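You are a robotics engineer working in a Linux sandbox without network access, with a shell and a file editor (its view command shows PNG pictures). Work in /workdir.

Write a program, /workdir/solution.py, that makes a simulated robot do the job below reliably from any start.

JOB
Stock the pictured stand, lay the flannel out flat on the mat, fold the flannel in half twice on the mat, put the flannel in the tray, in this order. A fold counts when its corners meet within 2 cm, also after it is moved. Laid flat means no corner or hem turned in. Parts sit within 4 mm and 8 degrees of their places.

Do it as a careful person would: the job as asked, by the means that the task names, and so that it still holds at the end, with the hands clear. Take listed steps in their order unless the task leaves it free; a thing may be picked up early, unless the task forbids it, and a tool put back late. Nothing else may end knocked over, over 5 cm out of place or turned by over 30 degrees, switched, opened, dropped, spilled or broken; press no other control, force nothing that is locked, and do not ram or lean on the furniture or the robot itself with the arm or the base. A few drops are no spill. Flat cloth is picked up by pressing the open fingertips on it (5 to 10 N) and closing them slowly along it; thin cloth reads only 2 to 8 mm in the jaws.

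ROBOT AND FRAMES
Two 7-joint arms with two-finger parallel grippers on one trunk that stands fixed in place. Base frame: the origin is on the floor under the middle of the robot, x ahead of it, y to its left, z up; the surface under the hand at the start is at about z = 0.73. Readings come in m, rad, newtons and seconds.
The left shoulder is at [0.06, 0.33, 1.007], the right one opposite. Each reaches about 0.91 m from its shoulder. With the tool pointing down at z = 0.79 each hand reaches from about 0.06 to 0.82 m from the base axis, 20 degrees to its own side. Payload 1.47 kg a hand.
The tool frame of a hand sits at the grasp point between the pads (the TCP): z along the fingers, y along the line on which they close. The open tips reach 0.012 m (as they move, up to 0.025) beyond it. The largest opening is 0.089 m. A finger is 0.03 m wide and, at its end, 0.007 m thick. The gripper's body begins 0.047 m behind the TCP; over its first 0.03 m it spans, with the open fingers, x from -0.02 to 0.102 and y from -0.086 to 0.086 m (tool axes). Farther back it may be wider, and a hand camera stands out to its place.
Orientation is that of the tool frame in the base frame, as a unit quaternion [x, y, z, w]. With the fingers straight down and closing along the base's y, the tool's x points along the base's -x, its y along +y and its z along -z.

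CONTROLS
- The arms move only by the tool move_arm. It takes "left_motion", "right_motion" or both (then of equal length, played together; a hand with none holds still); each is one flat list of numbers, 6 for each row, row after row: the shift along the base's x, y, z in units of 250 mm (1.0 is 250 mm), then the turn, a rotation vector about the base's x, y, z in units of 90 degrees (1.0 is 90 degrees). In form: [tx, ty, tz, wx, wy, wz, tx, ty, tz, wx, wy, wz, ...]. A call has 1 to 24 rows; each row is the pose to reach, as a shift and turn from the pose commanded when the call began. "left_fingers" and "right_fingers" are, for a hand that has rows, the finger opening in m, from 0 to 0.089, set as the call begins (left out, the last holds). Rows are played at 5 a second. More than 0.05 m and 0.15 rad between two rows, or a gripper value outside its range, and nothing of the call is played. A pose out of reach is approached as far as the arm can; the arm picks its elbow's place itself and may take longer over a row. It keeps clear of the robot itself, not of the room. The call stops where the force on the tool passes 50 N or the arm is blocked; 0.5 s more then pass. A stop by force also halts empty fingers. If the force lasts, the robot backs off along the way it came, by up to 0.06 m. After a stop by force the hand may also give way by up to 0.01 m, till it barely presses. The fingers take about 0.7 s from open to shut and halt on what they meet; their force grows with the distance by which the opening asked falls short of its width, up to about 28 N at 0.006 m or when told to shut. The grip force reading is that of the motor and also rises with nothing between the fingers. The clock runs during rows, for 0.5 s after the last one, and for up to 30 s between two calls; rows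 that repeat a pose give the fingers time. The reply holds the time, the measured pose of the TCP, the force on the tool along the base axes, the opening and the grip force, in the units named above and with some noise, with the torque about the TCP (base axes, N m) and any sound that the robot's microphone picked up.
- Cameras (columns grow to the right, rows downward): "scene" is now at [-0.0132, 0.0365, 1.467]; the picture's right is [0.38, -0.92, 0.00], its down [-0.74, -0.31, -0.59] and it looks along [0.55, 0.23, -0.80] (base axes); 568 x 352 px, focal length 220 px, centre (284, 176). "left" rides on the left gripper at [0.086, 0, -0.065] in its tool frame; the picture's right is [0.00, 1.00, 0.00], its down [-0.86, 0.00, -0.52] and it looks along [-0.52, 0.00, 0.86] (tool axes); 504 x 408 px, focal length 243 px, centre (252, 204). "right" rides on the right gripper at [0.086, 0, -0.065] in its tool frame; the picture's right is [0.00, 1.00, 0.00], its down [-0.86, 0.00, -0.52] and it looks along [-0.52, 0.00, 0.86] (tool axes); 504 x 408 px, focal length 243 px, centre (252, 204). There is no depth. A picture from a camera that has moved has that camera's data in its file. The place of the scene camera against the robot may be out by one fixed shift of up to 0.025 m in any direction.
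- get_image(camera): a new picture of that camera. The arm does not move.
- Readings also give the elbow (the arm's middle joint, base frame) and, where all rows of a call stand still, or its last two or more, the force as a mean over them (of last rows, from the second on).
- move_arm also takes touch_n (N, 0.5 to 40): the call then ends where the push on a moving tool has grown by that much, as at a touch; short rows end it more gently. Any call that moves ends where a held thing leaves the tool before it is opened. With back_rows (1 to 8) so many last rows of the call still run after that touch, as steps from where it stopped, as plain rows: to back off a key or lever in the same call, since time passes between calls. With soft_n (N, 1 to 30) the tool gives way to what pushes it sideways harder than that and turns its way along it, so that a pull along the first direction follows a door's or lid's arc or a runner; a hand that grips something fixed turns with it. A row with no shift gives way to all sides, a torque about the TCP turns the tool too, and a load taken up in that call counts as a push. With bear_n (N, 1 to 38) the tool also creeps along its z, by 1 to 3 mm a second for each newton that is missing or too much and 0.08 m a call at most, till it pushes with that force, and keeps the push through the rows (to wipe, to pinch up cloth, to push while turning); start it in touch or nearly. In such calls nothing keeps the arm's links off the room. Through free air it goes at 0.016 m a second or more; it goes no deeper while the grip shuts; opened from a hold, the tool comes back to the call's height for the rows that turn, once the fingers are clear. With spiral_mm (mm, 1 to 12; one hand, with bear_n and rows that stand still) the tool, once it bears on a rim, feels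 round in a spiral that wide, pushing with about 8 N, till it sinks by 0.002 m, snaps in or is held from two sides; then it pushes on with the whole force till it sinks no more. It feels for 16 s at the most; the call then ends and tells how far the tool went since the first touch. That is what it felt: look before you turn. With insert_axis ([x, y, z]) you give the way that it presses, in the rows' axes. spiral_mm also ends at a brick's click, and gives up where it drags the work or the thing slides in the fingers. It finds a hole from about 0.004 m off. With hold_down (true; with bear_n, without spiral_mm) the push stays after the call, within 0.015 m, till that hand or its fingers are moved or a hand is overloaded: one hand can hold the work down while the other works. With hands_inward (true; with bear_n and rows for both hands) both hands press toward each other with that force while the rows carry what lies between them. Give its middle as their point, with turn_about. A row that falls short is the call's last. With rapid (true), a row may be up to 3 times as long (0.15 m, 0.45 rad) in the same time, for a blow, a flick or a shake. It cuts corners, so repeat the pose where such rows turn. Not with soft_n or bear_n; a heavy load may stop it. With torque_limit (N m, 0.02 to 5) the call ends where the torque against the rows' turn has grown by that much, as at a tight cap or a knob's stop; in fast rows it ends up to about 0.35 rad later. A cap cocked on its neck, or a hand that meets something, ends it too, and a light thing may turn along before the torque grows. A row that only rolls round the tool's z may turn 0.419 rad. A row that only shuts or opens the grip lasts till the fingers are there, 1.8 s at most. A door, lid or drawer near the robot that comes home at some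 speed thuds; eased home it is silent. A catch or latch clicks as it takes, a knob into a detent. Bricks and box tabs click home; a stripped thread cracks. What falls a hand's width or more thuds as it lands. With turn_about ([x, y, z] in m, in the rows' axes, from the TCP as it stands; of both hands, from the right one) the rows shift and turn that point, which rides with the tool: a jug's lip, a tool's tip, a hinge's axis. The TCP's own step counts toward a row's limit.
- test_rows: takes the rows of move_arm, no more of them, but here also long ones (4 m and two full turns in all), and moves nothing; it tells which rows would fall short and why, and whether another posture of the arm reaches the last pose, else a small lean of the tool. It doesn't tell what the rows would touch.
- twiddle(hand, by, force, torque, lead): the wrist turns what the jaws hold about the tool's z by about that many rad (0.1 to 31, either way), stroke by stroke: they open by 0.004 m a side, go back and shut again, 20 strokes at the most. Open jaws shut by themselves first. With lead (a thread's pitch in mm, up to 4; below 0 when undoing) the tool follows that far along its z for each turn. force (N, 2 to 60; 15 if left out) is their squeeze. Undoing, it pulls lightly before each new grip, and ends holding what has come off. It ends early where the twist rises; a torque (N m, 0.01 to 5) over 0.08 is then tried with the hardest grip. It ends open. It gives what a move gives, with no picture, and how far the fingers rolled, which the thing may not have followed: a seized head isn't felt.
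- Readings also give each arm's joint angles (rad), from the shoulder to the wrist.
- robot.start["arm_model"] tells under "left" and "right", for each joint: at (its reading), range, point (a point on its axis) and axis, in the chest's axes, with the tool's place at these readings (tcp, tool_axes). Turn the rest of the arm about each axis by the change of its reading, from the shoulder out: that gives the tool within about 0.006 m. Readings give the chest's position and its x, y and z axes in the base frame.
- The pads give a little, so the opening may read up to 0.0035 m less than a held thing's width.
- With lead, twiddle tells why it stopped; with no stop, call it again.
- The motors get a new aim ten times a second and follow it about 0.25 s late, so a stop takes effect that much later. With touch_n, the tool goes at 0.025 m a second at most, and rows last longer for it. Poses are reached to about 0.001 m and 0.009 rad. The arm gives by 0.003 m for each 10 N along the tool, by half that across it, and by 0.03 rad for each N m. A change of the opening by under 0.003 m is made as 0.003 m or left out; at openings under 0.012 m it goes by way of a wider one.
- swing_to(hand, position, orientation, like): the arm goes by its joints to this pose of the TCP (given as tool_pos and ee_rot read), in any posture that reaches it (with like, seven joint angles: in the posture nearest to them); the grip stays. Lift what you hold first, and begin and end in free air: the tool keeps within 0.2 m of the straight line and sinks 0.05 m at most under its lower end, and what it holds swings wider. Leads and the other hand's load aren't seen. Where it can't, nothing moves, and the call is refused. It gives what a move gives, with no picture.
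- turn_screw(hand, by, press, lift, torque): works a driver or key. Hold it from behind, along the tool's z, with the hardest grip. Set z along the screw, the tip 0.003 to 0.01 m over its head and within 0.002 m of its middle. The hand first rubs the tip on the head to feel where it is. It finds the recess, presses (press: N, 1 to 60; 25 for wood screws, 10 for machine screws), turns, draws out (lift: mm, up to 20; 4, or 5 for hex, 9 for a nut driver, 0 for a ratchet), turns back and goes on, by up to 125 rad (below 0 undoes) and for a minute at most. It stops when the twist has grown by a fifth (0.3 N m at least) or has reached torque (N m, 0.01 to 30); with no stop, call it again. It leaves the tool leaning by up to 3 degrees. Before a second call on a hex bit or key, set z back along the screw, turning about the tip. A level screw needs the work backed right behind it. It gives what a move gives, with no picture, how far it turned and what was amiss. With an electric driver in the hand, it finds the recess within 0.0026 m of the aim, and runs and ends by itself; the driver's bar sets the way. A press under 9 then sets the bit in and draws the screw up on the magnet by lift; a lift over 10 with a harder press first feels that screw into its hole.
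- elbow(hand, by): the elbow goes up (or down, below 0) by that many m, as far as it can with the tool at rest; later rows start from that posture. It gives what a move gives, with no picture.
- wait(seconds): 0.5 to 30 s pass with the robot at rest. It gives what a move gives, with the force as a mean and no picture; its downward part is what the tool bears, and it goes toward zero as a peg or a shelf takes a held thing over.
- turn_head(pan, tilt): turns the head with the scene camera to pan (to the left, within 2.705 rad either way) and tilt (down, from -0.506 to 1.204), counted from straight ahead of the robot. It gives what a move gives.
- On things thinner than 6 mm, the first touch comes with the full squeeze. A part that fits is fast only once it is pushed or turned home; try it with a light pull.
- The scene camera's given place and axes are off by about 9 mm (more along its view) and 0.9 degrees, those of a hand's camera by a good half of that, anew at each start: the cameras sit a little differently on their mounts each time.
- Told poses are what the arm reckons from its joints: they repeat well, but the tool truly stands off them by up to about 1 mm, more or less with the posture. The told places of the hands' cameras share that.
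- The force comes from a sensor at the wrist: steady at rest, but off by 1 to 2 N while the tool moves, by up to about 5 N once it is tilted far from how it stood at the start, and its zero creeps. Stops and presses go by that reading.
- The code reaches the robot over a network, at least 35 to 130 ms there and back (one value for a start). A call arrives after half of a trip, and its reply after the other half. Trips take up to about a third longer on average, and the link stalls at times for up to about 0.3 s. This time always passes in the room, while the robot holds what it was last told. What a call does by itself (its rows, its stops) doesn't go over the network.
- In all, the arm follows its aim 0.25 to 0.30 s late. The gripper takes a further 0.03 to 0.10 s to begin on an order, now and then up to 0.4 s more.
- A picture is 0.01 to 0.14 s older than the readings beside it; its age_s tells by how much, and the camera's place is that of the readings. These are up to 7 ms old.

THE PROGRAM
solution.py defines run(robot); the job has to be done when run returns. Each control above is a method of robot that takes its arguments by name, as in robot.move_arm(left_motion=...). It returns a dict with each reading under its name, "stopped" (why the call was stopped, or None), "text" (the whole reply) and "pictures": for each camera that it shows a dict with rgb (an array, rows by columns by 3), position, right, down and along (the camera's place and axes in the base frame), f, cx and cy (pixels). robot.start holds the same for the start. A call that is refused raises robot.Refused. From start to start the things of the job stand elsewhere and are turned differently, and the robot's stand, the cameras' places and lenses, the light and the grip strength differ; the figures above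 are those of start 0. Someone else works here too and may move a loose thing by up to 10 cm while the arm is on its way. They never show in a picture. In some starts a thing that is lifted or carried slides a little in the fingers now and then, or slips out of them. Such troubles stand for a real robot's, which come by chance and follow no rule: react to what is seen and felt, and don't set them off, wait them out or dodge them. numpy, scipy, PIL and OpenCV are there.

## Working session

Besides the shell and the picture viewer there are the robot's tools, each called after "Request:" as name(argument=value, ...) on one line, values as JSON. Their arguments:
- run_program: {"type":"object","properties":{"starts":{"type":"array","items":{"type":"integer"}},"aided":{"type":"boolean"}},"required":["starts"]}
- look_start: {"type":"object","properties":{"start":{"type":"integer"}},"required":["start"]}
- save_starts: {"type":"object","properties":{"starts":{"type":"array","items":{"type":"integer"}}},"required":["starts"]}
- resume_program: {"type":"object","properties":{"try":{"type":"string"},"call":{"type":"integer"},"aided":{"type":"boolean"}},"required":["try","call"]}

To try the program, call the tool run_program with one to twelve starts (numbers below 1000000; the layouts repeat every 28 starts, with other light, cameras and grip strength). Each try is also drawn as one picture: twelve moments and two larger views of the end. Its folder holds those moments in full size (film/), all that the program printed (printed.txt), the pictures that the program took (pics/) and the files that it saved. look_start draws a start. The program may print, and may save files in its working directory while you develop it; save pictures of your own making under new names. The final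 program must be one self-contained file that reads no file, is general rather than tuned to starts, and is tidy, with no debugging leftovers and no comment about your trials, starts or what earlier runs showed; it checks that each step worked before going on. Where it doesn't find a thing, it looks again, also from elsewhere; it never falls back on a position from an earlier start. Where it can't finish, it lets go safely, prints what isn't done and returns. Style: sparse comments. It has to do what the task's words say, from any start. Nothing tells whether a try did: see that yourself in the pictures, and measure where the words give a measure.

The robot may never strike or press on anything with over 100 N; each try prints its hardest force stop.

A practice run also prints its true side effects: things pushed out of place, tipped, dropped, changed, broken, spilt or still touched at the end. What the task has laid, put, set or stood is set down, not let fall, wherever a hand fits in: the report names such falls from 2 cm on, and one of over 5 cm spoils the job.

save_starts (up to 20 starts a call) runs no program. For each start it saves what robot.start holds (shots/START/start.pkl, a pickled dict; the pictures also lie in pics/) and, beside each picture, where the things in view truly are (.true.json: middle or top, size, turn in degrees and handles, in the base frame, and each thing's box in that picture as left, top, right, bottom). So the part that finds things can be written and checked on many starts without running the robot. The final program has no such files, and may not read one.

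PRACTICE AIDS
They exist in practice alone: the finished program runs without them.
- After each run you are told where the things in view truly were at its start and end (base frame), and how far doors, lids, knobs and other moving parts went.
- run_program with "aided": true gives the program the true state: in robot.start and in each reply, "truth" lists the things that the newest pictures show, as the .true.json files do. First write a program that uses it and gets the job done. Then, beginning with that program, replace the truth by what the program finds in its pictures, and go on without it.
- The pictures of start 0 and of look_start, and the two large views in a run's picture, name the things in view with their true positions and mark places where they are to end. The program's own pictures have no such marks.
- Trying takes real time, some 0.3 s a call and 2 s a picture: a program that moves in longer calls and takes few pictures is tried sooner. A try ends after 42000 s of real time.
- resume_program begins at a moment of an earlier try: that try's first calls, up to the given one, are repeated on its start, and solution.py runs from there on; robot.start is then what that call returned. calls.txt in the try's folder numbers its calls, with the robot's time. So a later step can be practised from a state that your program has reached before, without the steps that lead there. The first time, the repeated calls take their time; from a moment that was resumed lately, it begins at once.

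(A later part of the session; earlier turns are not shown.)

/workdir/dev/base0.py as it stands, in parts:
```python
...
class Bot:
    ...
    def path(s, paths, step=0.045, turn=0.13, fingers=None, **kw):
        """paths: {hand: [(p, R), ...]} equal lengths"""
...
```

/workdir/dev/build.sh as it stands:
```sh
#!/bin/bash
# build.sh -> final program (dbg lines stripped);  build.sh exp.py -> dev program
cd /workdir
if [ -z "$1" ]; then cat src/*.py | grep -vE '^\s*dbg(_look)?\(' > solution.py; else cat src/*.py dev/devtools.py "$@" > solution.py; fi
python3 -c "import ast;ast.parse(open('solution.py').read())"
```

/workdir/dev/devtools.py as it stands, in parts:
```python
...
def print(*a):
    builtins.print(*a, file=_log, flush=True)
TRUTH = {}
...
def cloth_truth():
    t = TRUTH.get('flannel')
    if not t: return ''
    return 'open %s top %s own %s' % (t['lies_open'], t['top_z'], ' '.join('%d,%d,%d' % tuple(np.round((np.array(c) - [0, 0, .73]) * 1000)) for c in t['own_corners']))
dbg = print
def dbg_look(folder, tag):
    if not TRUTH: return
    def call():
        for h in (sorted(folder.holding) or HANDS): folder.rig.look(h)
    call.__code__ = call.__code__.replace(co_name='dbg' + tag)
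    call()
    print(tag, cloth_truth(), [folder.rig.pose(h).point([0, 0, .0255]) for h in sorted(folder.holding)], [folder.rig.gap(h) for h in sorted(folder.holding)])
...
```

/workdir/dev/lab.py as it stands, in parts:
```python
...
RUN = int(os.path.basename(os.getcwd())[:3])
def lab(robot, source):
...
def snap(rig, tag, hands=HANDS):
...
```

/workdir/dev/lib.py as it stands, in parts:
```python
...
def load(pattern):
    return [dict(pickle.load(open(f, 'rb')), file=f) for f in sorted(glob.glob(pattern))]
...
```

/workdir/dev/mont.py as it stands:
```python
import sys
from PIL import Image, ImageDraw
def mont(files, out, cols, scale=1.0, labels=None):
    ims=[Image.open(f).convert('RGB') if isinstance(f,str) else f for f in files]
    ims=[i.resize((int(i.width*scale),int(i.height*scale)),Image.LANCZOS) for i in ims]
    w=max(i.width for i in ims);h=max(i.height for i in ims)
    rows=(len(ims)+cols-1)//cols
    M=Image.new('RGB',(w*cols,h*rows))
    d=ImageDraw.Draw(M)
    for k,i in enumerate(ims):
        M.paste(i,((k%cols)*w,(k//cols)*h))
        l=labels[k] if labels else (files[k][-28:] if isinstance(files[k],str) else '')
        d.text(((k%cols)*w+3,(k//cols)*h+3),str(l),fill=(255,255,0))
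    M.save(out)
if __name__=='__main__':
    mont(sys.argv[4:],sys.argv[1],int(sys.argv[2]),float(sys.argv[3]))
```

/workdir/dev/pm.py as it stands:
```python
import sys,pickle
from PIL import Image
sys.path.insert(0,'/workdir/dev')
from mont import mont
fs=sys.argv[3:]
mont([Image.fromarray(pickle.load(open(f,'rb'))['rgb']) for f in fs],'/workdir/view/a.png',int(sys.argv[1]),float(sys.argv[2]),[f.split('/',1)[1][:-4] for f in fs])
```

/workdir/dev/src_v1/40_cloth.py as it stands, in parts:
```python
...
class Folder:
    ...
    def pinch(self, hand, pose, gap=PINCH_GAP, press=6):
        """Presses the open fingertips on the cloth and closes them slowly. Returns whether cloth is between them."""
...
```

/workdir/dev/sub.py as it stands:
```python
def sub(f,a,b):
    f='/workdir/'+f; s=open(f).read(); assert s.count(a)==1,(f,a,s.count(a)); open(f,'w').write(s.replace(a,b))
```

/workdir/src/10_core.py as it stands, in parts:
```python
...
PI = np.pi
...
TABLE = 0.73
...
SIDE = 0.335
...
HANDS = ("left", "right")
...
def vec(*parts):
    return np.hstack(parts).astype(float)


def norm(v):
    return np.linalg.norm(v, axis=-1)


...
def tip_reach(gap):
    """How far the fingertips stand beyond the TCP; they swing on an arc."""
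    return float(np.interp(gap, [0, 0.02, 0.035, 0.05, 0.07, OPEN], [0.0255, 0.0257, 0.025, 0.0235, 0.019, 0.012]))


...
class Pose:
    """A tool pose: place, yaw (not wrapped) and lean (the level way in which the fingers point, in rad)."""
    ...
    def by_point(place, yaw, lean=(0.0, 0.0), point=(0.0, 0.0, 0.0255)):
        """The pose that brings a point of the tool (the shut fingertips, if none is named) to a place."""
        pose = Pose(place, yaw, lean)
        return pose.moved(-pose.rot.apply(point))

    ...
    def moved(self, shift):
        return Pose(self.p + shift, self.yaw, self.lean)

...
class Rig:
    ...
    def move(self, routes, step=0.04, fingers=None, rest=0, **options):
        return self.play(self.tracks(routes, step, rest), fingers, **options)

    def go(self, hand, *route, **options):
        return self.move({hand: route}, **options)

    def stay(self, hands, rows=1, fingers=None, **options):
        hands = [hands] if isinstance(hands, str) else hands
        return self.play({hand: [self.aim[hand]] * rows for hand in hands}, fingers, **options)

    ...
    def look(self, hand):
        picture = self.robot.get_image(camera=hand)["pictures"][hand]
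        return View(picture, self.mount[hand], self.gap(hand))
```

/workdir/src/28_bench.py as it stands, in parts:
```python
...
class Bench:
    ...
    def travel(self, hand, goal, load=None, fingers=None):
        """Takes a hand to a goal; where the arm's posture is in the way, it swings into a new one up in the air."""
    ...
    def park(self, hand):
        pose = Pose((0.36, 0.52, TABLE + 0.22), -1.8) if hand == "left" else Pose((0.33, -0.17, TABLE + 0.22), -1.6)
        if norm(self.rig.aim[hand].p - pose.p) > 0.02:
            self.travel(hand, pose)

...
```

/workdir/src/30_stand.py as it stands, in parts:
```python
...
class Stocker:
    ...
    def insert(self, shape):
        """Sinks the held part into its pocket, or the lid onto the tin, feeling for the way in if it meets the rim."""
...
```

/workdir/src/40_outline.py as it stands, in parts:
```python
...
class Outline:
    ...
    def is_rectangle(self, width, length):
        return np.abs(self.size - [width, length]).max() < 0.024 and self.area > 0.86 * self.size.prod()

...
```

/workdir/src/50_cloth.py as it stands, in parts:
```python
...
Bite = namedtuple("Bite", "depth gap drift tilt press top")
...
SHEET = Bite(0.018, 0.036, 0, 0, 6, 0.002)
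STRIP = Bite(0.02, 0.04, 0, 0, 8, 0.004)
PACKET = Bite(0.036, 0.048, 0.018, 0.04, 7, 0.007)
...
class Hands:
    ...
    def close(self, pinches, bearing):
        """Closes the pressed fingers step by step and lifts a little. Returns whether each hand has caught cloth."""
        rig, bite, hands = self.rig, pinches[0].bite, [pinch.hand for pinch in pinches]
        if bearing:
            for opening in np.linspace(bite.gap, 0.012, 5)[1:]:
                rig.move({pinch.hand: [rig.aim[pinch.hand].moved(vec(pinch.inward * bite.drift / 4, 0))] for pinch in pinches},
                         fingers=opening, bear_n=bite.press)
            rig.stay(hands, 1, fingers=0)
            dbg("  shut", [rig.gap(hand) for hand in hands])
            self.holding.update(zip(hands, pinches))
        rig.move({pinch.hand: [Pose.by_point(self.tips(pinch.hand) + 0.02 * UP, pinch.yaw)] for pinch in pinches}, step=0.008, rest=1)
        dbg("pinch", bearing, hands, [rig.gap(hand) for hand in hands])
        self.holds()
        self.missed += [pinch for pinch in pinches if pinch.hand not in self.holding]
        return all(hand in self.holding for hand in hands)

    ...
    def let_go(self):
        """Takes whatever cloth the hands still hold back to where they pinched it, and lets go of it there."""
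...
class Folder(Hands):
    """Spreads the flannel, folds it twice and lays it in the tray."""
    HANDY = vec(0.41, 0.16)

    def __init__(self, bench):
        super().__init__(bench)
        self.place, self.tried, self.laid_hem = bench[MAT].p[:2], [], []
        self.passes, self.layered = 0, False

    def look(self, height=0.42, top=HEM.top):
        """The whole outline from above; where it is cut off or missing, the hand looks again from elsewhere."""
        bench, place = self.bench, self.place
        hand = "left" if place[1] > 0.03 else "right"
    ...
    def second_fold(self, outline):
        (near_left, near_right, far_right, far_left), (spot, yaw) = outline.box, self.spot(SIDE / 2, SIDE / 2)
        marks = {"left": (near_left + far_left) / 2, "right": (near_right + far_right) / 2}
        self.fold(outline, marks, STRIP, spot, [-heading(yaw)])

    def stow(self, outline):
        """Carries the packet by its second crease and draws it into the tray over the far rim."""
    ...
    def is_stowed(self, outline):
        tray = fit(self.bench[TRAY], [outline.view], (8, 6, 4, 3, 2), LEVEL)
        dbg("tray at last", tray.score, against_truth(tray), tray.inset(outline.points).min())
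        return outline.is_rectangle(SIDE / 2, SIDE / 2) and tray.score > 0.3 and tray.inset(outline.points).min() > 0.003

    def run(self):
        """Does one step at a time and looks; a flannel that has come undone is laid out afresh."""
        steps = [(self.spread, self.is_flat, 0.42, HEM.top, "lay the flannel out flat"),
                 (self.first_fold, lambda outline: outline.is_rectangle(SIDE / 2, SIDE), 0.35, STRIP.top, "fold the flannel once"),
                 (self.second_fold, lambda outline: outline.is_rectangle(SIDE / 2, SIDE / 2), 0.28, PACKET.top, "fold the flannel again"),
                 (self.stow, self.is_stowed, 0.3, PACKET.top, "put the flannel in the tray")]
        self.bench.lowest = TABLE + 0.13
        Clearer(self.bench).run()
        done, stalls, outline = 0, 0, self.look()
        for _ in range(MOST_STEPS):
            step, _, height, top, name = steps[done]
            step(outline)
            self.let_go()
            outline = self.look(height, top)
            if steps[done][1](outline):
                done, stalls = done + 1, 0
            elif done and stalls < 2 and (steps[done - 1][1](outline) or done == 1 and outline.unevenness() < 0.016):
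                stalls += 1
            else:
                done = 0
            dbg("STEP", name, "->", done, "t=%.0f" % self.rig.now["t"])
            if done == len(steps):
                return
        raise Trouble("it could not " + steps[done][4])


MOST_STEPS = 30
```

```bash
cd /workdir; grep -nE "^(1[0-9]|2[0-3]|3[6-9]|4[0-9]|5[0-4]) " runs/023_start7/trace.txt | sed -E 's/ J\[[^]]*\]//g' | cut -c1-270; tail -5 runs/023_start7/calls.txt; grep -n "get_image" runs/023_start7/calls.txt | tail -22 | cut -c1-80
```

```text
10:10 travel<hover<take_both move_arm t=227.3 {'right_fingers': 0.036} | r [0.2744, 0.3037, 0.8155] F[0.08, 0.22, -0.33] g0.0359/0.0 
11:11 can_play<travel<hover test_rows  ['every row is in reach']
12:12 travel<hover<take_both move_arm t=231.4 {'left_fingers': 0.036} | l [0.5903, 0.2988, 0.8161] F[0.56, 0.18, -0.42] g0.0357/0.1 
13:13 take_both<take_up<fold get_image left 
14:14 take_both<take_up<fold get_image right 
15:15 press<take_both<take_up move_arm t=233.4 {} | l [0.5903, 0.2989, 0.7602] F[0.3, 0.0, 0.2] g0.0357/0.1 | r [0.2749, 0.3027, 0.76] F[0.1, -0.1, 0.3] g0.0359/0.0 
16:16 <genexpr><bear<press move_arm t=235.5 {'bear_n': 6} | l [0.5908, 0.2985, 0.7552] F[-0.6, 0.04, 4.15] g0.0357/0.7 | r [0.275, 0.304, 0.756] F[-0.3, -1.16, 4.58] g0.0359/0.5 
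17:17 close<take_both<take_up move_arm t=236.7 {'left_fingers': 0.03, 'right_fingers': 0.03, 'bear_n': 6} | l [0.5916, 0.2984, 0.7556] F[0.2, 0.2, 6.1] g0.0279/1.2 | r [0.2754, 0.3043, 0.7564] F[0.0, -1.3, 6.4] g0.0265/1.2 
18:18 close<take_both<take_up move_arm t=237.8 {'left_fingers': 0.024, 'right_fingers': 0.024, 'bear_n': 6} | l [0.592, 0.2982, 0.7559] F[0.6, -0.7, 5.9] g0.0225/1.1 | r [0.2755, 0.3046, 0.7566] F[-0.2, 0.0, 5.1] g0.0229/0.7 
19:19 close<take_both<take_up move_arm t=238.8 {'left_fingers': 0.018, 'right_fingers': 0.018, 'bear_n': 6} | l [0.5918, 0.2979, 0.7561] F[0.6, -0.9, 6.0] g0.0168/1.1 | r [0.2758, 0.305, 0.7567] F[0.0, -1.2, 6.9] g0.016/0.9 
20:20 close<take_both<take_up move_arm t=239.9 {'left_fingers': 0.012, 'right_fingers': 0.012, 'bear_n': 6} | l [0.5918, 0.2989, 0.7559] F[0.5, 0.3, 5.9] g0.0105/0.9 | r [0.2754, 0.3038, 0.7567] F[0.1, -1.1, 5.6] g0.0105/0.9 
21:21 close<take_both<take_up move_arm t=245.5 {'left_fingers': 0.0, 'right_fingers': 0.0} | l [0.5914, 0.2986, 0.7556] F[-0.16, -0.01, 5.68] g0.0027/8.8 | r [0.2756, 0.3041, 0.7562] F[-0.06, -1.01, 6.14] g0.0027/6.1 
22:22 close<take_both<take_up move_arm t=246.9 {} | l [0.5897, 0.2985, 0.7719] F[0.0, 0.1, -0.1] g0.0027/7.8 | r [0.2747, 0.3032, 0.7714] F[0.0, -0.4, 0.3] g0.0027/5.3 
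23:23 carry<take_up<fold move_arm t=251.6 {} | l [0.5921, 0.0689, 0.9446] F[0.0, 0.2, -0.1] g0.0027/8.4 | r [0.2801, 0.0689, 0.9447] F[0.2, -0.1, 0.4] g0.0027/5.4 
36:36 view_of<run get_image left 
37:37 can_play<travel<park test_rows  ['every row is in reach']
38:38 travel<park<take_both move_arm t=273.4 {} | l [0.3597, 0.52, 0.9503] F[0.18, 0.46, -0.09] g0.0888/0.0 
39:39 can_play<travel<hover test_rows  ['every row is in reach']
40:40 travel<hover<take_both move_arm t=279.2 {'right_fingers': 0.04} | r [0.4318, 0.1416, 0.8639] F[0.5, -0.1, 0.1] g0.0399/0.0 
41:41 travel<hover<take_both move_arm t=280.6 {} | r [0.4359, 0.1554, 0.8152] F[0.26, -0.08, -0.09] g0.0399/0.1 
42:42 can_play<travel<hover test_rows  ['every row is in reach']
43:43 travel<hover<take_both move_arm t=283.8 {'left_fingers': 0.04} | l [0.436, 0.3025, 0.8154] F[0.84, 0.0, -0.41] g0.0397/0.1 
44:44 take_both<take_up<fold get_image left 
45:45 take_both<take_up<fold get_image right 
46:46 press<take_both<take_up move_arm t=285.8 {} | l [0.4362, 0.3022, 0.762] F[0.4, -0.2, 0.0] g0.0397/0.0 | r [0.4361, 0.1551, 0.7628] F[0.0, -0.3, 0.1] g0.0399/0.1 
47:47 <genexpr><bear<press move_arm t=287.8 {'bear_n': 8} | l [0.4372, 0.3026, 0.7554] F[-0.92, -0.01, 5.89] g0.0403/1.3 | r [0.4371, 0.1562, 0.7565] F[-0.8, -0.95, 5.43] g0.0399/0.2 
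48:48 close<take_both<take_up move_arm t=288.8 {'left_fingers': 0.033, 'right_fingers': 0.033, 'bear_n': 8} | l [0.4377, 0.3022, 0.7561] F[-1.7, -0.5, 9.6] g0.0313/1.8 | r [0.4373, 0.1569, 0.7573] F[-0.6, -0.9, 8.4] g0.0304/2.0 
49:49 close<take_both<take_up move_arm t=289.9 {'left_fingers': 0.026000000000000002, 'right_fingers': 0.026000000000000002, 'bear_n': 8} | l [0.4376, 0.3023, 0.7564] F[-1.2, -0.3, 8.0] g0.0248/1.9 | r [0.4376, 0.157, 0.7575] F[-0.4, -1.1, 8.7] g0.0244/1.9 
50:50 close<take_both<take_up move_arm t=290.9 {'left_fingers': 0.019, 'right_fingers': 0.019, 'bear_n': 8} | l [0.4376, 0.3022, 0.7565] F[-1.6, -0.7, 9.0] g0.0176/1.8 | r [0.4377, 0.1572, 0.7575] F[-0.5, -0.6, 8.5] g0.0172/2.2 
51:51 close<take_both<take_up move_arm t=291.9 {'left_fingers': 0.012, 'right_fingers': 0.012, 'bear_n': 8} | l [0.438, 0.3021, 0.7565] F[-0.3, -0.9, 6.4] g0.0101/1.5 | r [0.4375, 0.1567, 0.7574] F[-0.1, 0.5, 7.4] g0.0107/1.4 
52:52 close<take_both<take_up move_arm t=297.6 {'left_fingers': 0.0, 'right_fingers': 0.0} | l [0.4381, 0.3018, 0.7562] F[-0.28, -1.14, 6.01] g0.0027/6.5 | r [0.4383, 0.1575, 0.7571] F[0.93, 0.42, 7.13] g0.0027/6.6 
53:53 close<take_both<take_up move_arm t=299.0 {} | l [0.4364, 0.3022, 0.7727] F[0.1, -0.1, -0.1] g0.0027/6.3 | r [0.4369, 0.1561, 0.7717] F[0.0, -0.2, 0.1] g0.0027/5.8 
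54:54 carry<take_up<fold move_arm t=302.9 {} | l [0.5685, 0.2942, 0.9431] F[0.1, -0.1, -0.1] g0.0027/6.5 | r [0.5654, 0.147, 0.9437] F[0.2, 0.0, 0.0] g0.0027/5.8 
221 359.7 s move_arm
222 361.3 s move_arm
223 361.4 s test_rows
224 364.0 s move_arm
225 364.1 s get_image
121:121 199.2 s get_image
130:130 215.5 s get_image
133:133 217.4 s get_image
136:136 219.4 s get_image
143:143 231.5 s get_image
144:144 231.6 s get_image
154:154 251.7 s get_image
155:155 251.7 s get_image
158:158 257.9 s get_image
159:159 258.0 s get_image
166:166 269.6 s get_image
174:174 283.8 s get_image
175:175 283.9 s get_image
185:185 302.9 s get_image
186:186 303.0 s get_image
189:189 309.0 s get_image
190:190 309.1 s get_image
198:198 321.3 s get_image
201:201 323.9 s get_image
204:204 325.9 s get_image
207:207 328.2 s get_image
225:225 364.1 s get_image
```

```bash
cd /workdir; cat runs/022_start7/log.txt | cut -c1-230 | tail -22; cat dev/exp_l3.py | head -60
```

```text
bclose1 t283 l [442.6 315.4   0.8] F8.3 Mx0.13 g22.9 | r [440.1 168.5   1.9] F7.5 Mx-0.01 g22.5 op 0.745 own 606,159,1 278,171,4 271,169,1 601,163,1
bclose2 t284 l [442.9 315.6   0.8] F7.9 Mx0.10 g16.4 | r [440.2 168.6   1.8] F7.6 Mx0.01 g17.6 top 0.745 own 604,159,1 281,172,5 273,170,1 599,163,1
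bshut   t291 l [442.6 315.    0.4] F7.7 Mx0.04 g2.3 | r [440.  168.7   1.5] F8.0 Mx-0.02 g0.8 top 0.747 own 605,168,1 281,179,5 273,177,1 599,171,1
blow    t292 l [437.7 314.2  26.4] F0.1 Mx0.01 g2.3 | r [436.1 165.3  23.9] F0.3 Mx0.01 g0.0 top 0.771 own 603,175,2 280,180,5 272,178,1 598,177,1
bhigh   t295 l [440.  314.7 190.3] F-0.4 Mx0.02 g2.3 | r [438.  167.3 189.4] F0.0 Mx-0.00 g0.0 top 0.935 own 491,264,1 406,263,3 384,334,1 478,271,1
bhang   t298 l [595.3 290.6 164.5] F-0.3 Mx0.00 g2.3 | r [593.9 142.9 169. ] F0.2 Mx-0.00 g0.0 top 0.909 own 622,229,1 539,242,1 535,345,1 619,264,1
btouch  t300 l [511.8 291.5 120.6] F0.2 Mx0.01 g2.3 | r [508.8 144.2 120.3] F0.3 Mx0.02 g0.0 top 0.865 own 626,229,1 533,246,1 535,346,1 620,263,1
bdown   t304 l [361.8 293.2  10.6] F0.6 Mx0.01 g2.3 | r [358.8 146.6   9.9] F0.4 Mx0.01 g0.0 top 0.779 own 557,250,19 481,252,1 532,351,1 570,260,1
bup     t307 l [349.7 293.3  60.4] F0.0 Mx0.03 g28.3 | r [346.4 146.7  60. ] F0.1 Mx-0.01 g27.9 top 0.769 own 559,248,19 483,251,1 532,351,1 572,258,1
[0.1681 0.2249] [[0.341, 0.297], [0.41, 0.144], [0.615, 0.237], [0.546, 0.39]] open 0.25 top 0.769 own 559,248,19 483,251,1 532,351,1 572,258,1
cpress  t332 l [357.1 291.1   0.3] F4.0 Mx-0.02 g48.3 | r [417.4 159.7   0.2] F4.7 Mx-0.18 g28.8 top 0.773 own 558,247,19 483,251,1 532,351,1 572,258,1
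cclose1 t335 l [367.1 294.4   0.2] F7.9 Mx-0.03 g27.9 | r [424.7 164.3   0.4] F8.5 Mx-0.28 g30.9 top 0.772 own 559,251,19 482,253,1 533,353,1 571,262,1
cclose2 t336 l [371.4 296.7   0.5] F9.5 Mx-0.11 g18.9 | r [428.6 165.9   0.1] F6.6 Mx-0.20 g21.6 top 0.772 own 561,252,18 483,253,1 533,353,1 572,263,1
cshut   t344 l [375.6 297.8   0.5] F6.2 Mx-0.04 g2.7 | r [433.3 167.5  -0.9] F5.7 Mx-0.05 g0.0 top 0.772 own 561,251,18 483,254,1 533,355,1 572,264,1
[ 0.395 -0.06   0.741] 0.13962634015954634
clow    t345 l [376.2 299.6  28.5] F0.2 Mx-0.02 g2.7 | r [438.1 169.2  26.5] F0.0 Mx-0.01 g0.0 top 0.786 own 559,250,18 483,255,1 534,355,1 571,263,1
chigh   t348 l [440.8 329.2 171.8] F0.0 Mx0.01 g2.7 | r [500.1 199.5 174.5] F0.0 Mx-0.00 g0.0 top 0.926 own 492,310,4 413,271,1 522,362,1 486,320,1
chang   t352 l [550.6  33.9 147.4] F-0.5 Mx-0.02 g2.7 | r [ 570.  -108.1  146.4] F0.0 Mx-0.02 g0.0 top 0.902 own 607,-7,1 513,-15,1 616,88,2 595,35,1
ctouch  t354 l [467.   21.7 101.7] F-0.3 Mx-0.02 g2.7 | r [ 486.1 -118.5  102.5] F0.2 Mx0.01 g0.0 op 0.856 own 603,7,1 511,-17,1 615,89,1 594,35,1
cdown   t357 l [335.7   3.9  14.7] F0.0 Mx0.01 g2.7 | r [ 355.3 -137.3   15.1] F0.2 Mx-0.02 g0.0 top 0.781 own 520,-2,37 518,-39,34 531,81,1 515,24,35
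cup     t361 l [324.3   1.9  64.7] F0.1 Mx0.05 g27.5 | r [ 343.8 -138.7   65.1] F0.1 Mx0.02 g27.9 top 0.781 own 521,-3,38 518,-39,34 531,81,1 515,24,35
[0.2339 0.1714] [[0.487, 0.136], [0.305, -0.011], [0.412, -0.144], [0.594, 0.002]] open 0.25 top 0.781 own 521,-3,38 518,-39,34 531,81,1 515,24,35

def close(f, pair, tag, watch=False, force=6, steps=4):
    rig, bench, hands = f.rig, f.bench, sorted(pair); bite = pair[hands[0]].bite
    for h in hands[::-1]: bench.travel(h, pair[h].pose(TABLE + .035), fingers=bite.gap)
    rig.move({h: [pair[h].pose(TABLE + bite.top + .002)] for h in hands}, step=.012, rest=1)
    rig.stay(hands, 8, bear_n=force); snap(rig, tag + 'press', hands)
    for k, opening in enumerate(np.linspace(bite.gap, .012, steps + 1)[1:]):
        rig.move({h: [rig.aim[h].moved(vec(pair[h].drift / steps, 0))] for h in hands}, fingers=opening, bear_n=force)
        if watch and k in (1, 2): snap(rig, tag + 'close%d' % k, hands)
    rig.stay(hands, 1, fingers=0); snap(rig, tag + 'shut', hands)
    f.holding = dict(pair)

def scene(rig, tag):
    def call(): rig.robot.get_image(camera='scene')
    call.__code__ = call.__code__.replace(co_name='dbg' + tag); call()

def trail(f, pair, end, way, L, D, tag, floor=0.0, lift=((0, 0.03), (0, .1)), turn=0.0):
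    rig = f.rig
    mid = (pair['left'].held + pair['right'].held) / 2
    def stops(path, base, t): return {h: [Stop(base + s * (way if t else turned(-turn).apply(vec(way, 0))[:2]) + turned(turn * t).apply(vec(p.held - mid, 0))[:2] * .99, z, p.yaw + turn * t) for s, z in path] for h, p in pair.items()}
    f.carry(stops(lift[:1], mid, 0), way, .012, rest=1); snap(rig, tag + 'low')
    f.carry(stops(list(lift[1:]) + [(lift[-1][0], L + .04)], mid, 0), way, .022, rest=1); snap(rig, tag + 'high'); scene(rig, tag + 'high')
    f.carry(stops([(-L - D - .03, L + .04), (-L - D - .025, L + .015)], end, 1), way, .025, rest=2); snap(rig, tag + 'hang')
    f.carry(stops([(-L - D + .06, L - .03)], end, 1), way, .018, rest=0); snap(rig, tag + 'touch'); scene(rig, tag + 'touch')
    f.carry(stops([(-.03, .03 + floor), (-.012, .016 + floor), (0, .008 + floor)], end, 1), way, .018, rest=1); snap(rig, tag + 'down')
    rig.stay(HANDS, 2, fingers=.028); f.holding = {}
    rig.move({h: [rig.aim[h].moved(vec(way * .004, .012)), rig.aim[h].moved(vec(way * .012, .05))] for h in HANDS}, step=.012, rest=1); snap(rig, tag + 'up')

def midline(hand, point, along, way, bite, flip, overlap=.012):
    return Pinch.across(hand, point, along, way, bite, flip, overlap)._replace(drift=np.zeros(2))

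def top_view(f, place):
    f.bench.park('right')
    o = Outline(f.bench.view_of('left', place, .33, -PI / 2, .12), place, .9, .004); print(o.size, o.box.round(3).tolist(), cloth_truth()); return o

def run(robot):
    rig, bench = lab(robot, '019_start7'); f = Folder(bench)
    g1, g2, F2 = {22: (.036, .036, 8)}[RUN]
    c = corners()[:, :2]      # 0 far right, 1 near right, 2 near left, 3 far left
    far, near = (c[0] + c[3]) / 2, (c[1] + c[2]) / 2; al = unit(near - far); way = -left_of(al)
    bite = Bite(g1 / 2, g1, 0, .002)
    pair = {'left': midline('left', far, al, way, bite, 0), 'right': midline('right', near, -al, way, bite, 0)}
    close(f, pair, 'a', True)
    trail(f, pair, vec(.44, .31), way, .15, .06, 'a')
    b = top_view(f, vec(.44, .24)).box
    left, right = (b[0] + b[3]) / 2, (b[1] + b[2]) / 2; al = unit(right - left); way = -left_of(al)
    bite = Bite(g2 / 2, g2, 0, .004)
    pair = {'left': midline('left', left, al, way, bite, 0), 'right': midline('right', right, -al, way, bite, 0)}
    close(f, pair, 'b', True, F2)
    trail(f, pair, vec(.36, .22), way, .15, .06, 'b', .002)
    b = top_view(f, vec(.43, .22)).box
    al = unit(b[1] - b[0]); way = left_of(al); bite = Bite(.036, .048, .04, .007)
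    pair = {'left': Pinch.across('left', b[0], al, way, bite, 0), 'right': Pinch.across('right', b[1], -al, way, bite, 0)}
    close(f, pair, 'c', True, 7)
    tray = bench[TRAY]; f.skip = [TRAY]; th = tray_heading(tray); print(tray.p, th)
    trail(f, pair, tray.p[:2] - heading(th) * .05, -heading(th), .132, .06, 'c', .007, ((-.005, .03), (-.03, .08), (-.075, .14)), th - angle_of(way))
    top_view(f, tray.p[:2])
```

```bash
cd /workdir; cat > dev/exp_l5.py <<'EOF'

def run(robot):
    rig, bench = lab(robot, '019_start7'); f = Folder(bench)
    bench.park('left')
    rig.look('left')
    x, y = .436, .149
    trials = [(.04, 14, .012), (.06, 8, .012), (.04, 8, .0), (.04, 8, .03), (.06, 14, .012), (.04, 22, .012), (.075, 8, .012), (.04, 3, .012)]
    for k, (gap, force, overlap) in enumerate(trials):
        pose = lambda z: Pose.by_point((x, y + overlap, z), -1.5 * PI)
        if k == 0: bench.travel('right', pose(TABLE + .03), fingers=gap)
        else: rig.go('right', pose(TABLE + .02), fingers=gap, rest=2)
        rig.go('right', pose(TABLE + .004 - (.0255 - tip_reach(gap))), step=.012, rest=1)
        rig.stay('right', 8, bear_n=force); snap(rig, 'T%dpress' % k, ['right'])
        n = int(np.ceil((gap - .012) / .008)); openings = np.linspace(gap, .012, n + 1)
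        for opening in openings[1:]: rig.stay('right', 2, fingers=opening, bear_n=force)
        snap(rig, 'T%dclosed' % k, ['right'])
        for opening in openings[::-1][2::2].tolist() + [gap + .004]: rig.stay('right', 2, fingers=opening, bear_n=min(force, 8))
        rig.go('right', pose(TABLE + .02), rest=1)
    snap(rig, 'end', ['right'])
EOF
dev/build.sh dev/lab.py dev/exp_l5.py
```

```text
(no output)
```

Request:
resume_program(try="023_start7", call=166, aided=true)

```text
start 7: the program ran to its end; ended at 415 s after 122 calls; force stops 0; side effects: none; picture: runs/024_start7/film.png
truly, at the start (base frame, m): polishing stand middle [0.51, 0.739, 0.751], turned 68.0 degrees; wax tin middle [0.3, 0.522, 0.753], turned -128.0 degrees; buffing block middle [0.368, 0.649, 0.759], turned 68.0 degrees; rouge bar middle [0.317, 0.787, 0.741], turned -180.0 degrees; wax tin lid middle [0.258, 0.658, 0.745], turned -88.0 degrees; flannel middle [0.499, 0.251, 0.748], its own corners [[0.364, 0.293, 0.731], [0.414, 0.239, 0.731], [0.568, 0.157, 0.731], [0.56, 0.377, 0.731]], 32% lying open; mat top [0.45, 0.295, 0.73], turned -90.0 degrees; cloth tray top [0.398, -0.06, 0.734], turned -72.0 degrees; polishing board middle [0.425, 0.64, 0.735], turned -90.0 degrees; tray middle [0.398, -0.06, 0.741], turned -72.0 degrees
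truly, at the end (base frame, m): polishing stand middle [0.51, 0.739, 0.751], turned 68.0 degrees; wax tin middle [0.3, 0.522, 0.753], turned -128.0 degrees; buffing block middle [0.368, 0.649, 0.759], turned 68.0 degrees; rouge bar middle [0.317, 0.787, 0.741], turned -180.0 degrees; wax tin lid middle [0.258, 0.658, 0.745], turned -88.0 degrees; flannel middle [0.443, 0.218, 0.733], its own corners [[0.597, 0.131, 0.731], [0.299, 0.136, 0.734], [0.287, 0.137, 0.731], [0.583, 0.152, 0.731]], 49% lying open; mat top [0.45, 0.295, 0.73], turned -90.0 degrees; cloth tray top [0.395, -0.06, 0.734], turned -82.0 degrees; tray middle [0.395, -0.06, 0.741], turned -82.0 degrees; polishing board middle [0.425, 0.64, 0.735], turned -90.0 degrees; leaflet middle [0.782, 0.401, 0.863], turned -94.0 degrees
```

```bash
cd /workdir; cut -c1-200 runs/024_start7/log.txt; python3 dev/pm.py 4 0.8 runs/024_start7/p*closed.pkl
```

```text
wall 0.6 {'left': array([ 0.0007,  0.0063, -0.0017,  0.0035,  0.0019, -0.0011]), 'right': array([-0.0024, -0.0012,  0.0015, -0.0044,  0.0077, -0.0088])}
T0press t284 r [438.1 162.7   1.9] F11.8 Mx-0.14 g40.7 top 0.744 own 607,149,1 274,151,4 267,150,1 587,167,1
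T0closed t289 r [438.3 164.6   2. ] F13.8 Mx-0.03 g11.5 op 0.748 own 593,141,1 292,142,4 276,145,1 583,165,1
T1press t298 r [437.3 162.3   2.3] F6.8 Mx-0.09 g60.9 top 0.747 own 599,143,1 285,145,4 270,148,1 587,166,1
T1closed t306 r [439.3 163.5   2.1] F7.6 Mx0.08 g14.5 top 0.752 own 578,131,1 309,131,4 294,133,1 570,155,1
T2press t317 r [437.4 150.7   2. ] F6.4 Mx-0.01 g39.7 top 0.747 own 598,142,1 286,143,4 272,146,1 585,164,1
T2closed t322 r [438.  150.8   1.8] F7.7 Mx0.03 g11.1 top 0.751 own 586,132,1 301,134,4 288,135,1 574,154,1
T3press t332 r [438.4 180.5   1.8] F6.5 Mx-0.03 g37.6 op 0.755 own 597,138,1 297,137,4 284,138,1 583,159,1
T3closed t337 r [438.7 181.    1.8] F7.8 Mx0.04 g10.5 top 0.75 own 583,126,1 306,134,4 293,135,1 572,148,1
T4press t346 r [438.4 163.3   1.9] F12.3 Mx-0.16 g60.9 op 0.749 own 599,135,1 297,138,4 284,139,1 585,157,1
T4closed t355 r [439.3 165.4   1.7] F13.1 Mx0.07 g10.5 top 0.757 own 574,123,1 322,127,4 311,125,1 564,146,1
T5press t365 r [438.5 164.6   1.4] F17.0 Mx-0.27 g42.0 top 0.747 own 599,135,1 296,138,4 285,137,1 585,156,1
T5closed t371 r [439.6 166.9   1.8] F21.7 Mx-0.13 g13.7 top 0.75 own 589,133,1 306,138,4 296,135,1 577,155,1
T6press t382 r [437.2 162.3   2.3] F7.0 Mx-0.03 g76.0 op 0.745 own 600,137,1 290,142,4 282,140,1 586,158,1
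T6closed t393 r [438.1 163.6   2.2] F7.8 Mx0.07 g14.1 top 0.765 own 565,119,1 326,128,4 318,124,1 556,143,1
T7press t405 r [436.3 161.6   2.5] F2.5 Mx-0.03 g39.7 op 0.745 own 599,133,1 292,141,4 280,142,1 586,154,1
T7closed t410 r [437.1 161.7   3.3] F3.4 Mx-0.03 g11.1 top 0.75 own 585,127,1 301,135,4 289,136,1 574,149,1
end     t415 r [436.  161.2  20.3] F0.4 Mx0.02 g44.1 top 0.752 own 597,131,1 299,136,4 287,137,1 583,152,1
```

View /workdir/view/a.png

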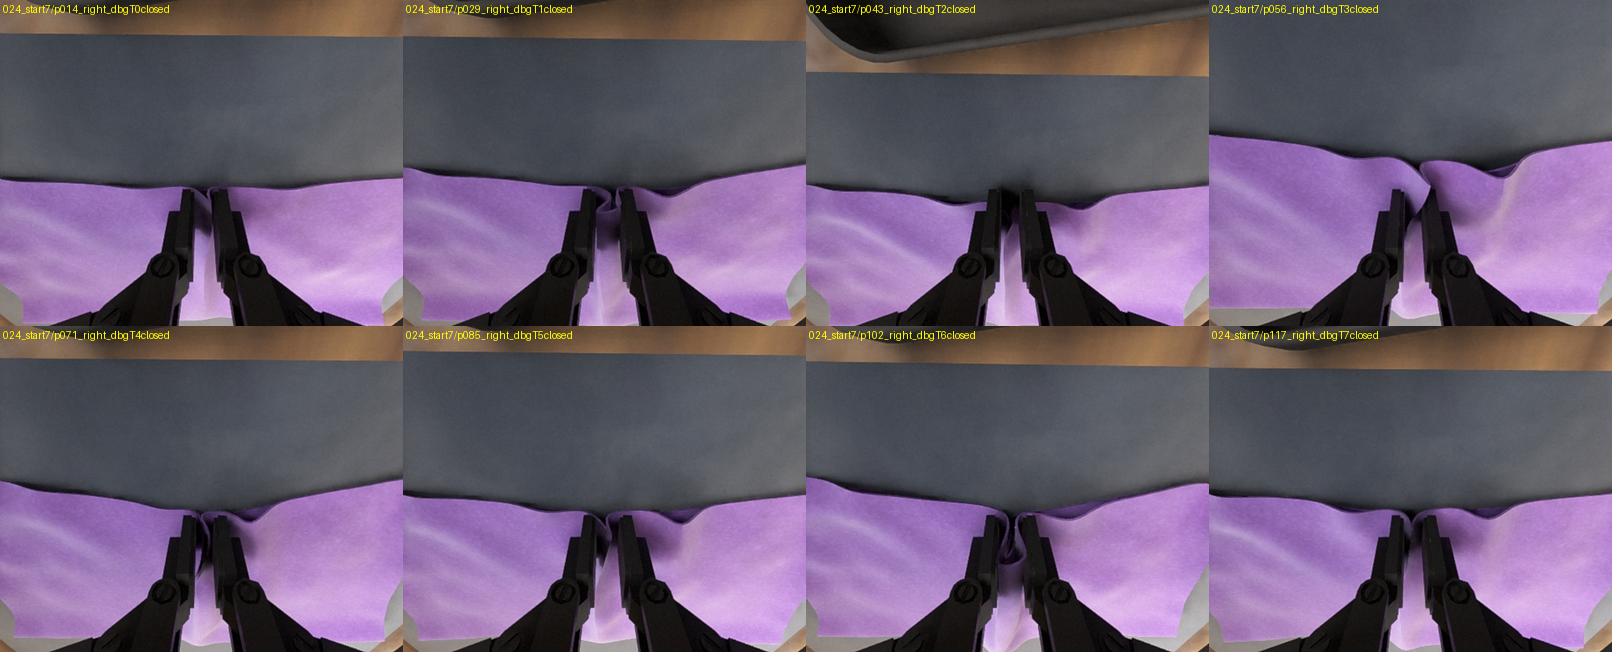

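```bash
cd /workdir; python3 - <<'EOF'
import sys; sys.path.insert(0,'dev')
from sub import sub
f='src/50_cloth.py'
sub(f,'STRIP = Bite(0.02, 0.04, 0, 0, 8, 0.004)','STRIP = Bite(0.03, 0.06, 0, 0, 8, 0.004)')
sub(f,'''            for opening in np.linspace(bite.gap, 0.012, 5)[1:]:
                rig.move({pinch.hand: [rig.aim[pinch.hand].moved(vec(pinch.inward * bite.drift / 4, 0))] for pinch in pinches},
''','''            steps = max(4, round((bite.gap - 0.012) / 0.009))
            for opening in np.linspace(bite.gap, 0.012, steps + 1)[1:]:
                rig.move({pinch.hand: [rig.aim[pinch.hand].moved(vec(pinch.inward * bite.drift / steps, 0))] for pinch in pinches},
''')
sub(f,'''            dbg("  shut", [rig.gap(hand) for hand in hands])
''','''            dbg("  shut", [rig.gap(hand) for hand in hands])
            dbg_look(self, "shut", hands)
''')
sub(f,'''

MOST_STEPS = 30
''','')
sub(f,'''    HANDY = vec(0.41, 0.16)
''','''    HANDY = vec(0.41, 0.16)
    MOST_STEPS = 30
''')
sub(f,'range(MOST_STEPS)','range(self.MOST_STEPS)')
sub('dev/devtools.py','''def dbg_look(folder, tag):
    if not TRUTH: return
    def call():
        for h in (sorted(folder.holding) or HANDS): folder.rig.look(h)''','''def dbg_look(folder, tag, hands=None):
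    if not TRUTH: return
    def call():
        for h in (hands or sorted(folder.holding) or HANDS): folder.rig.look(h)''')
sub('dev/devtools.py','''    return 'open %s top %s own %s' % (t['lies_open'], t['top_z'], ''','''    c = np.array(t['own_corners']); worst = 1000 * max(norm(a - b) for a in c for b in c)
    pairs = sorted(1000 * norm(c[i] - c[j]) for i in range(4) for j in range(i))[:2]
    return 'open %s top %s %s own %s' % (t['lies_open'], t['top_z'], 'ALL %.0f' % worst if worst < 90 else 'PAIRS %.0f %.0f' % tuple(pairs) if pairs[1] < 60 else '', ''')
EOF
tail -5 src/50_cloth.py
cat > dev/exp_l6.py <<'EOF'

def run(robot):
    global STRIP
    rig, bench = lab(robot, '019_start7'); f = Folder(bench); f.place = vec(.436, .23)
    gap = {25: .06}.get(RUN, .06)
    STRIP = STRIP._replace(gap=gap, depth=gap / 2)
    bench.lowest = TABLE + .13
    f.second_fold(f.look(.35, STRIP.top)); f.let_go()
    o = f.look(.28, PACKET.top)
    if o.is_rectangle(SIDE / 2, SIDE / 2):
        f.stow(o); f.let_go(); print(f.is_stowed(f.look(.3, PACKET.top)))
EOF
dev/build.sh dev/lab.py dev/exp_l6.py
```

```text
                done = 0
            dbg("STEP", name, "->", done, "t=%.0f" % self.rig.now["t"])
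            if done == len(steps):
                return
        raise Trouble("it could not " + steps[done][4])
```

Request:
resume_program(try="023_start7", call=166, aided=true)

```text
start 7: the program ran to its end; ended at 321 s after 38 calls; force stops 0; side effects: none; picture: runs/025_start7/film.png
truly, at the start (base frame, m): polishing stand middle [0.51, 0.739, 0.751], turned 68.0 degrees; wax tin middle [0.3, 0.522, 0.753], turned -128.0 degrees; buffing block middle [0.368, 0.649, 0.759], turned 68.0 degrees; rouge bar middle [0.317, 0.787, 0.741], turned -180.0 degrees; wax tin lid middle [0.258, 0.658, 0.745], turned -88.0 degrees; flannel middle [0.499, 0.251, 0.748], its own corners [[0.364, 0.293, 0.731], [0.414, 0.239, 0.731], [0.568, 0.157, 0.731], [0.56, 0.377, 0.731]], 32% lying open; mat top [0.45, 0.295, 0.73], turned -90.0 degrees; cloth tray top [0.398, -0.06, 0.734], turned -72.0 degrees; polishing board middle [0.425, 0.64, 0.735], turned -90.0 degrees; tray middle [0.398, -0.06, 0.741], turned -72.0 degrees
truly, at the end (base frame, m): polishing stand middle [0.51, 0.739, 0.751], turned 68.0 degrees; wax tin middle [0.3, 0.522, 0.753], turned -128.0 degrees; buffing block middle [0.368, 0.649, 0.759], turned 68.0 degrees; rouge bar middle [0.317, 0.787, 0.741], turned -180.0 degrees; wax tin lid middle [0.258, 0.658, 0.745], turned -88.0 degrees; flannel middle [0.426, 0.234, 0.739], its own corners [[0.506, 0.143, 0.731], [0.448, 0.137, 0.731], [0.48, 0.198, 0.731], [0.532, 0.22, 0.731]], 29% lying open; mat top [0.45, 0.295, 0.73], turned -90.0 degrees; cloth tray top [0.395, -0.06, 0.734], turned -82.0 degrees; tray middle [0.395, -0.06, 0.741], turned -82.0 degrees; leaflet middle [0.782, 0.401, 0.863], turned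 -94.0 degrees
```

```bash
cd /workdir; cut -c1-230 runs/025_start7/log.txt; python3 dev/pm.py 4 0.8 runs/025_start7/p*dbg*.pkl $(ls runs/025_start7/p*left_view_of.pkl)
```

```text
wall 0.6 {'left': array([ 0.0007,  0.0063, -0.0017,  0.0035,  0.0019, -0.0011]), 'right': array([-0.0024, -0.0012,  0.0015, -0.0044,  0.0077, -0.0088])}
outline 0.522 uneven 169.3 [0.1716 0.3476] open 0.53 top 0.744 PAIRS 7 27 own 607,148,1 272,152,4 266,150,1 587,166,1
plan [np.float64(0.01)] [0.4045 0.2207] [-1. -0.] [(array([0.4362, 0.3152]), np.float64(-1.57)), (array([0.4362, 0.1436]), np.float64(-4.71))]
unmoved [(np.int64(70), np.int64(70)), (np.int64(164), np.int64(164)), (np.int64(64), np.int64(64)), (np.int64(165), np.int64(165))]
  shut [0.0048, 0.012]
shut open 0.47 top 0.752 PAIRS 11 27 own 588,146,1 300,151,4 289,150,1 569,165,1 [] []
pinch True ['left', 'right'] [0.0048, 0.0115]
high open 0.09 top 0.927 ALL 83 own 584,141,28 561,134,45 537,193,1 554,209,10 [array([0.5687, 0.2934, 0.9073]), array([0.5683, 0.1469, 0.9093])] [0.0048, 0.0115]
down open 0.27 top 0.763 PAIRS 57 58 own 505,143,1 448,137,1 479,198,1 532,221,1 [array([0.3505, 0.2934, 0.7398]), array([0.3507, 0.1472, 0.74  ])] [0.0048, 0.0115]
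outline 0.289 uneven 238.3 [0.1891 0.2058] open 0.29 top 0.762 PAIRS 56 58 own 506,143,1 448,137,1 480,198,1 532,220,1
```

View /workdir/view/a.png

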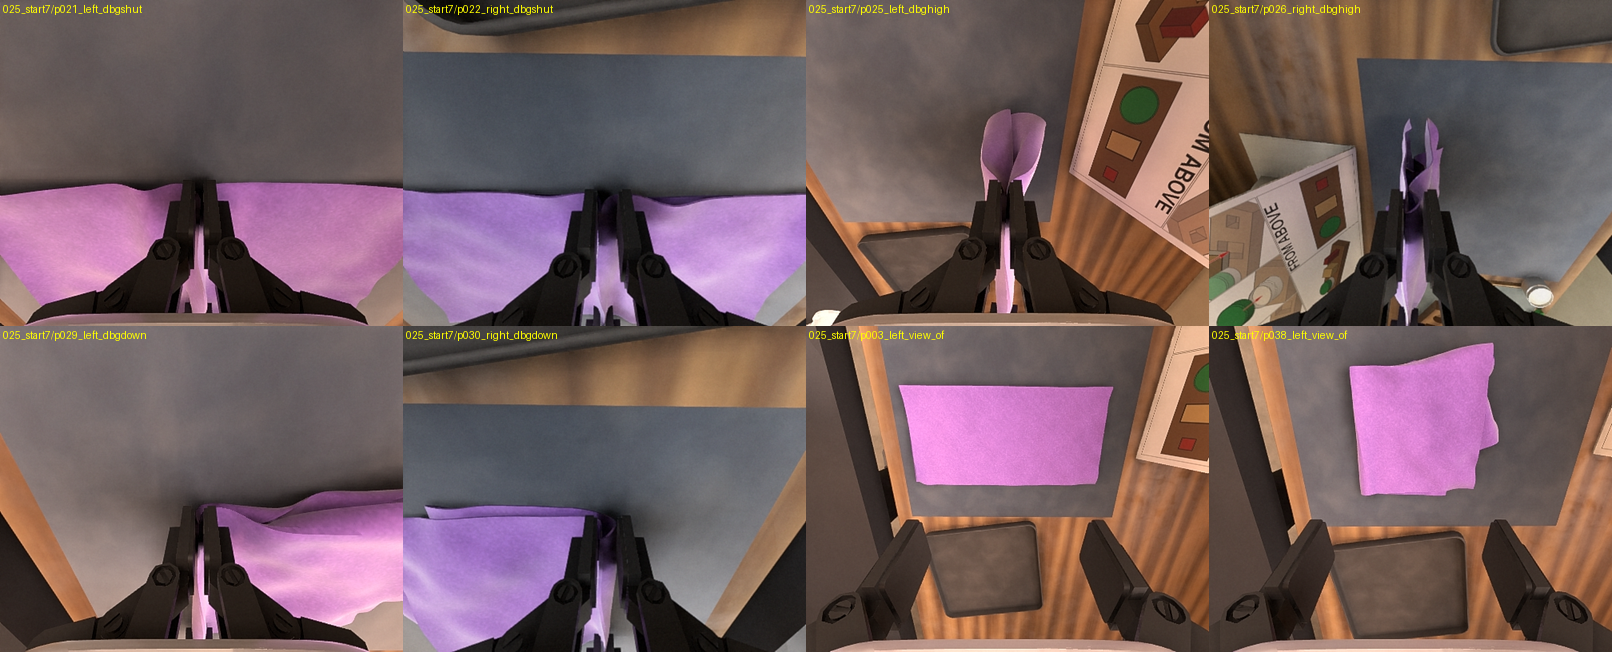

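```bash
cd /workdir; cat dev/zoom.py dev/z2.sh; python3 - <<'EOF'
import pickle, cv2, numpy as np
fs=['025_start7/p022_right_dbgshut','025_start7/p026_right_dbghigh','025_start7/p021_left_dbgshut','024_start7/p014_right_dbgT0closed','024_start7/p029_right_dbgT1closed','024_start7/p071_right_dbgT4closed','024_start7/p102_right_dbgT6closed','024_start7/p043_right_dbgT2closed']
ims=[]
for f in fs:
    im=pickle.load(open('runs/%s.pkl'%f,'rb'))['rgb'][200:400,212:292].astype(np.float32)/255
    im=(np.clip(im,0,1)**0.55*255).astype(np.uint8)
    ims.append(cv2.resize(im,None,fx=2.6,fy=2.6,interpolation=cv2.INTER_CUBIC))
cv2.imwrite('view/a.png',np.hstack(ims)[...,::-1])
EOF
grep -E "close<" runs/025_start7/trace.txt | sed -E 's/ J\[[^]]*\]//g' | cut -c1-260
```

```text
"""zoom.py half zoom run...: close-ups round the fingertips, one row per hand"""
import sys; sys.path.insert(0,'/workdir/dev')
from lib import *
half=int(sys.argv[1]); px=int(sys.argv[2]); tags=sys.argv[3].split(','); ims=[];lab=[]
for r in sys.argv[4:]:
    r=glob.glob('runs/%s*'%r)[0]
    for h in HANDS:
        for t in tags:
            ps=load(r+'/p*_%s_dbg%s.pkl'%(h,t))
            im=cv2.resize(ps[0]['rgb'][258-half:258+half,252-half:252+half],(px,px),interpolation=cv2.INTER_CUBIC) if ps else np.zeros((px,px,3),np.uint8)
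            ims.append(im); lab.append('%s %s %s'%(r[5:8],h[0],t))
show(ims,len(tags),1,lab)
#!/bin/bash
# z2.sh run half px tags1 tags2 ...: stacked close-ups
r=$1; h=$2; px=$3; shift 3; i=0
for t in "$@"; do python3 dev/zoom.py $h $px $t $r; cp view/a.png view/z$i.png; i=$((i+1)); done
python3 -c "
from PIL import Image
ims=[Image.open('view/z%d.png'%k) for k in range($i)];c=Image.new('RGB',(max(a.width for a in ims),sum(a.height for a in ims)));y=0
for a in ims: c.paste(a,(0,y)); y+=a.height
c.save('view/a.png')"
15 close<take_both<take_up move_arm t=291.0 {'left_fingers': 0.0504, 'right_fingers': 0.0504, 'bear_n': 8} | l [0.438, 0.3026, 0.754] F[0.2, 0.2, 6.5] g0.05/1.7 | r [0.4382, 0.1578, 0.7552] F[-0.9, -1.5, 9.1] g0.05/2.5 
16 close<take_both<take_up move_arm t=292.0 {'left_fingers': 0.040799999999999996, 'right_fingers': 0.040799999999999996, 'bear_n': 8} | l [0.4382, 0.303, 0.7551] F[-0.6, 0.3, 9.4] g0.0407/2.1 | r [0.4379, 0.1579, 0.7565] F[-0.5, -0.8, 8.8] g0.0407/2.2 
17 close<take_both<take_up move_arm t=293.0 {'left_fingers': 0.031199999999999995, 'right_fingers': 0.031199999999999995, 'bear_n': 8} | l [0.438, 0.3027, 0.7559] F[-1.5, -0.2, 9.8] g0.0315/1.7 | r [0.4386, 0.1579, 0.7571] F[0.7, 0.3, 8.2] g0.0315/1.0 
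18 close<take_both<take_up move_arm t=294.1 {'left_fingers': 0.021599999999999994, 'right_fingers': 0.021599999999999994, 'bear_n': 8} | l [0.4371, 0.303, 0.7564] F[-1.8, -0.5, 9.6] g0.0229/2.6 | r [0.4381, 0.1578, 0.7575] F[0.2, -0.1, 8.9] g0.0225/1.6 
19 close<take_both<take_up move_arm t=295.3 {'left_fingers': 0.012, 'right_fingers': 0.012, 'bear_n': 8} | l [0.437, 0.303, 0.7567] F[-0.9, -0.3, 7.2] g0.0141/7.3 | r [0.4377, 0.1581, 0.7577] F[-0.7, -1.0, 8.8] g0.0141/6.3 
20 close<take_both<take_up move_arm t=296.9 {'left_fingers': 0.0, 'right_fingers': 0.0} | l [0.4373, 0.3031, 0.7562] F[-0.1, -0.5, 7.2] g0.0048/15.9 | r [0.437, 0.1581, 0.7577] F[-1.15, -0.24, 8.5] g0.012/23.7 
23 close<take_both<take_up move_arm t=298.5 {} | l [0.4365, 0.3031, 0.7725] F[0.1, -1.8, 0.0] g0.0048/16.3 | r [0.4357, 0.1564, 0.772] F[0.1, 1.4, 0.1] g0.0115/22.6 
```

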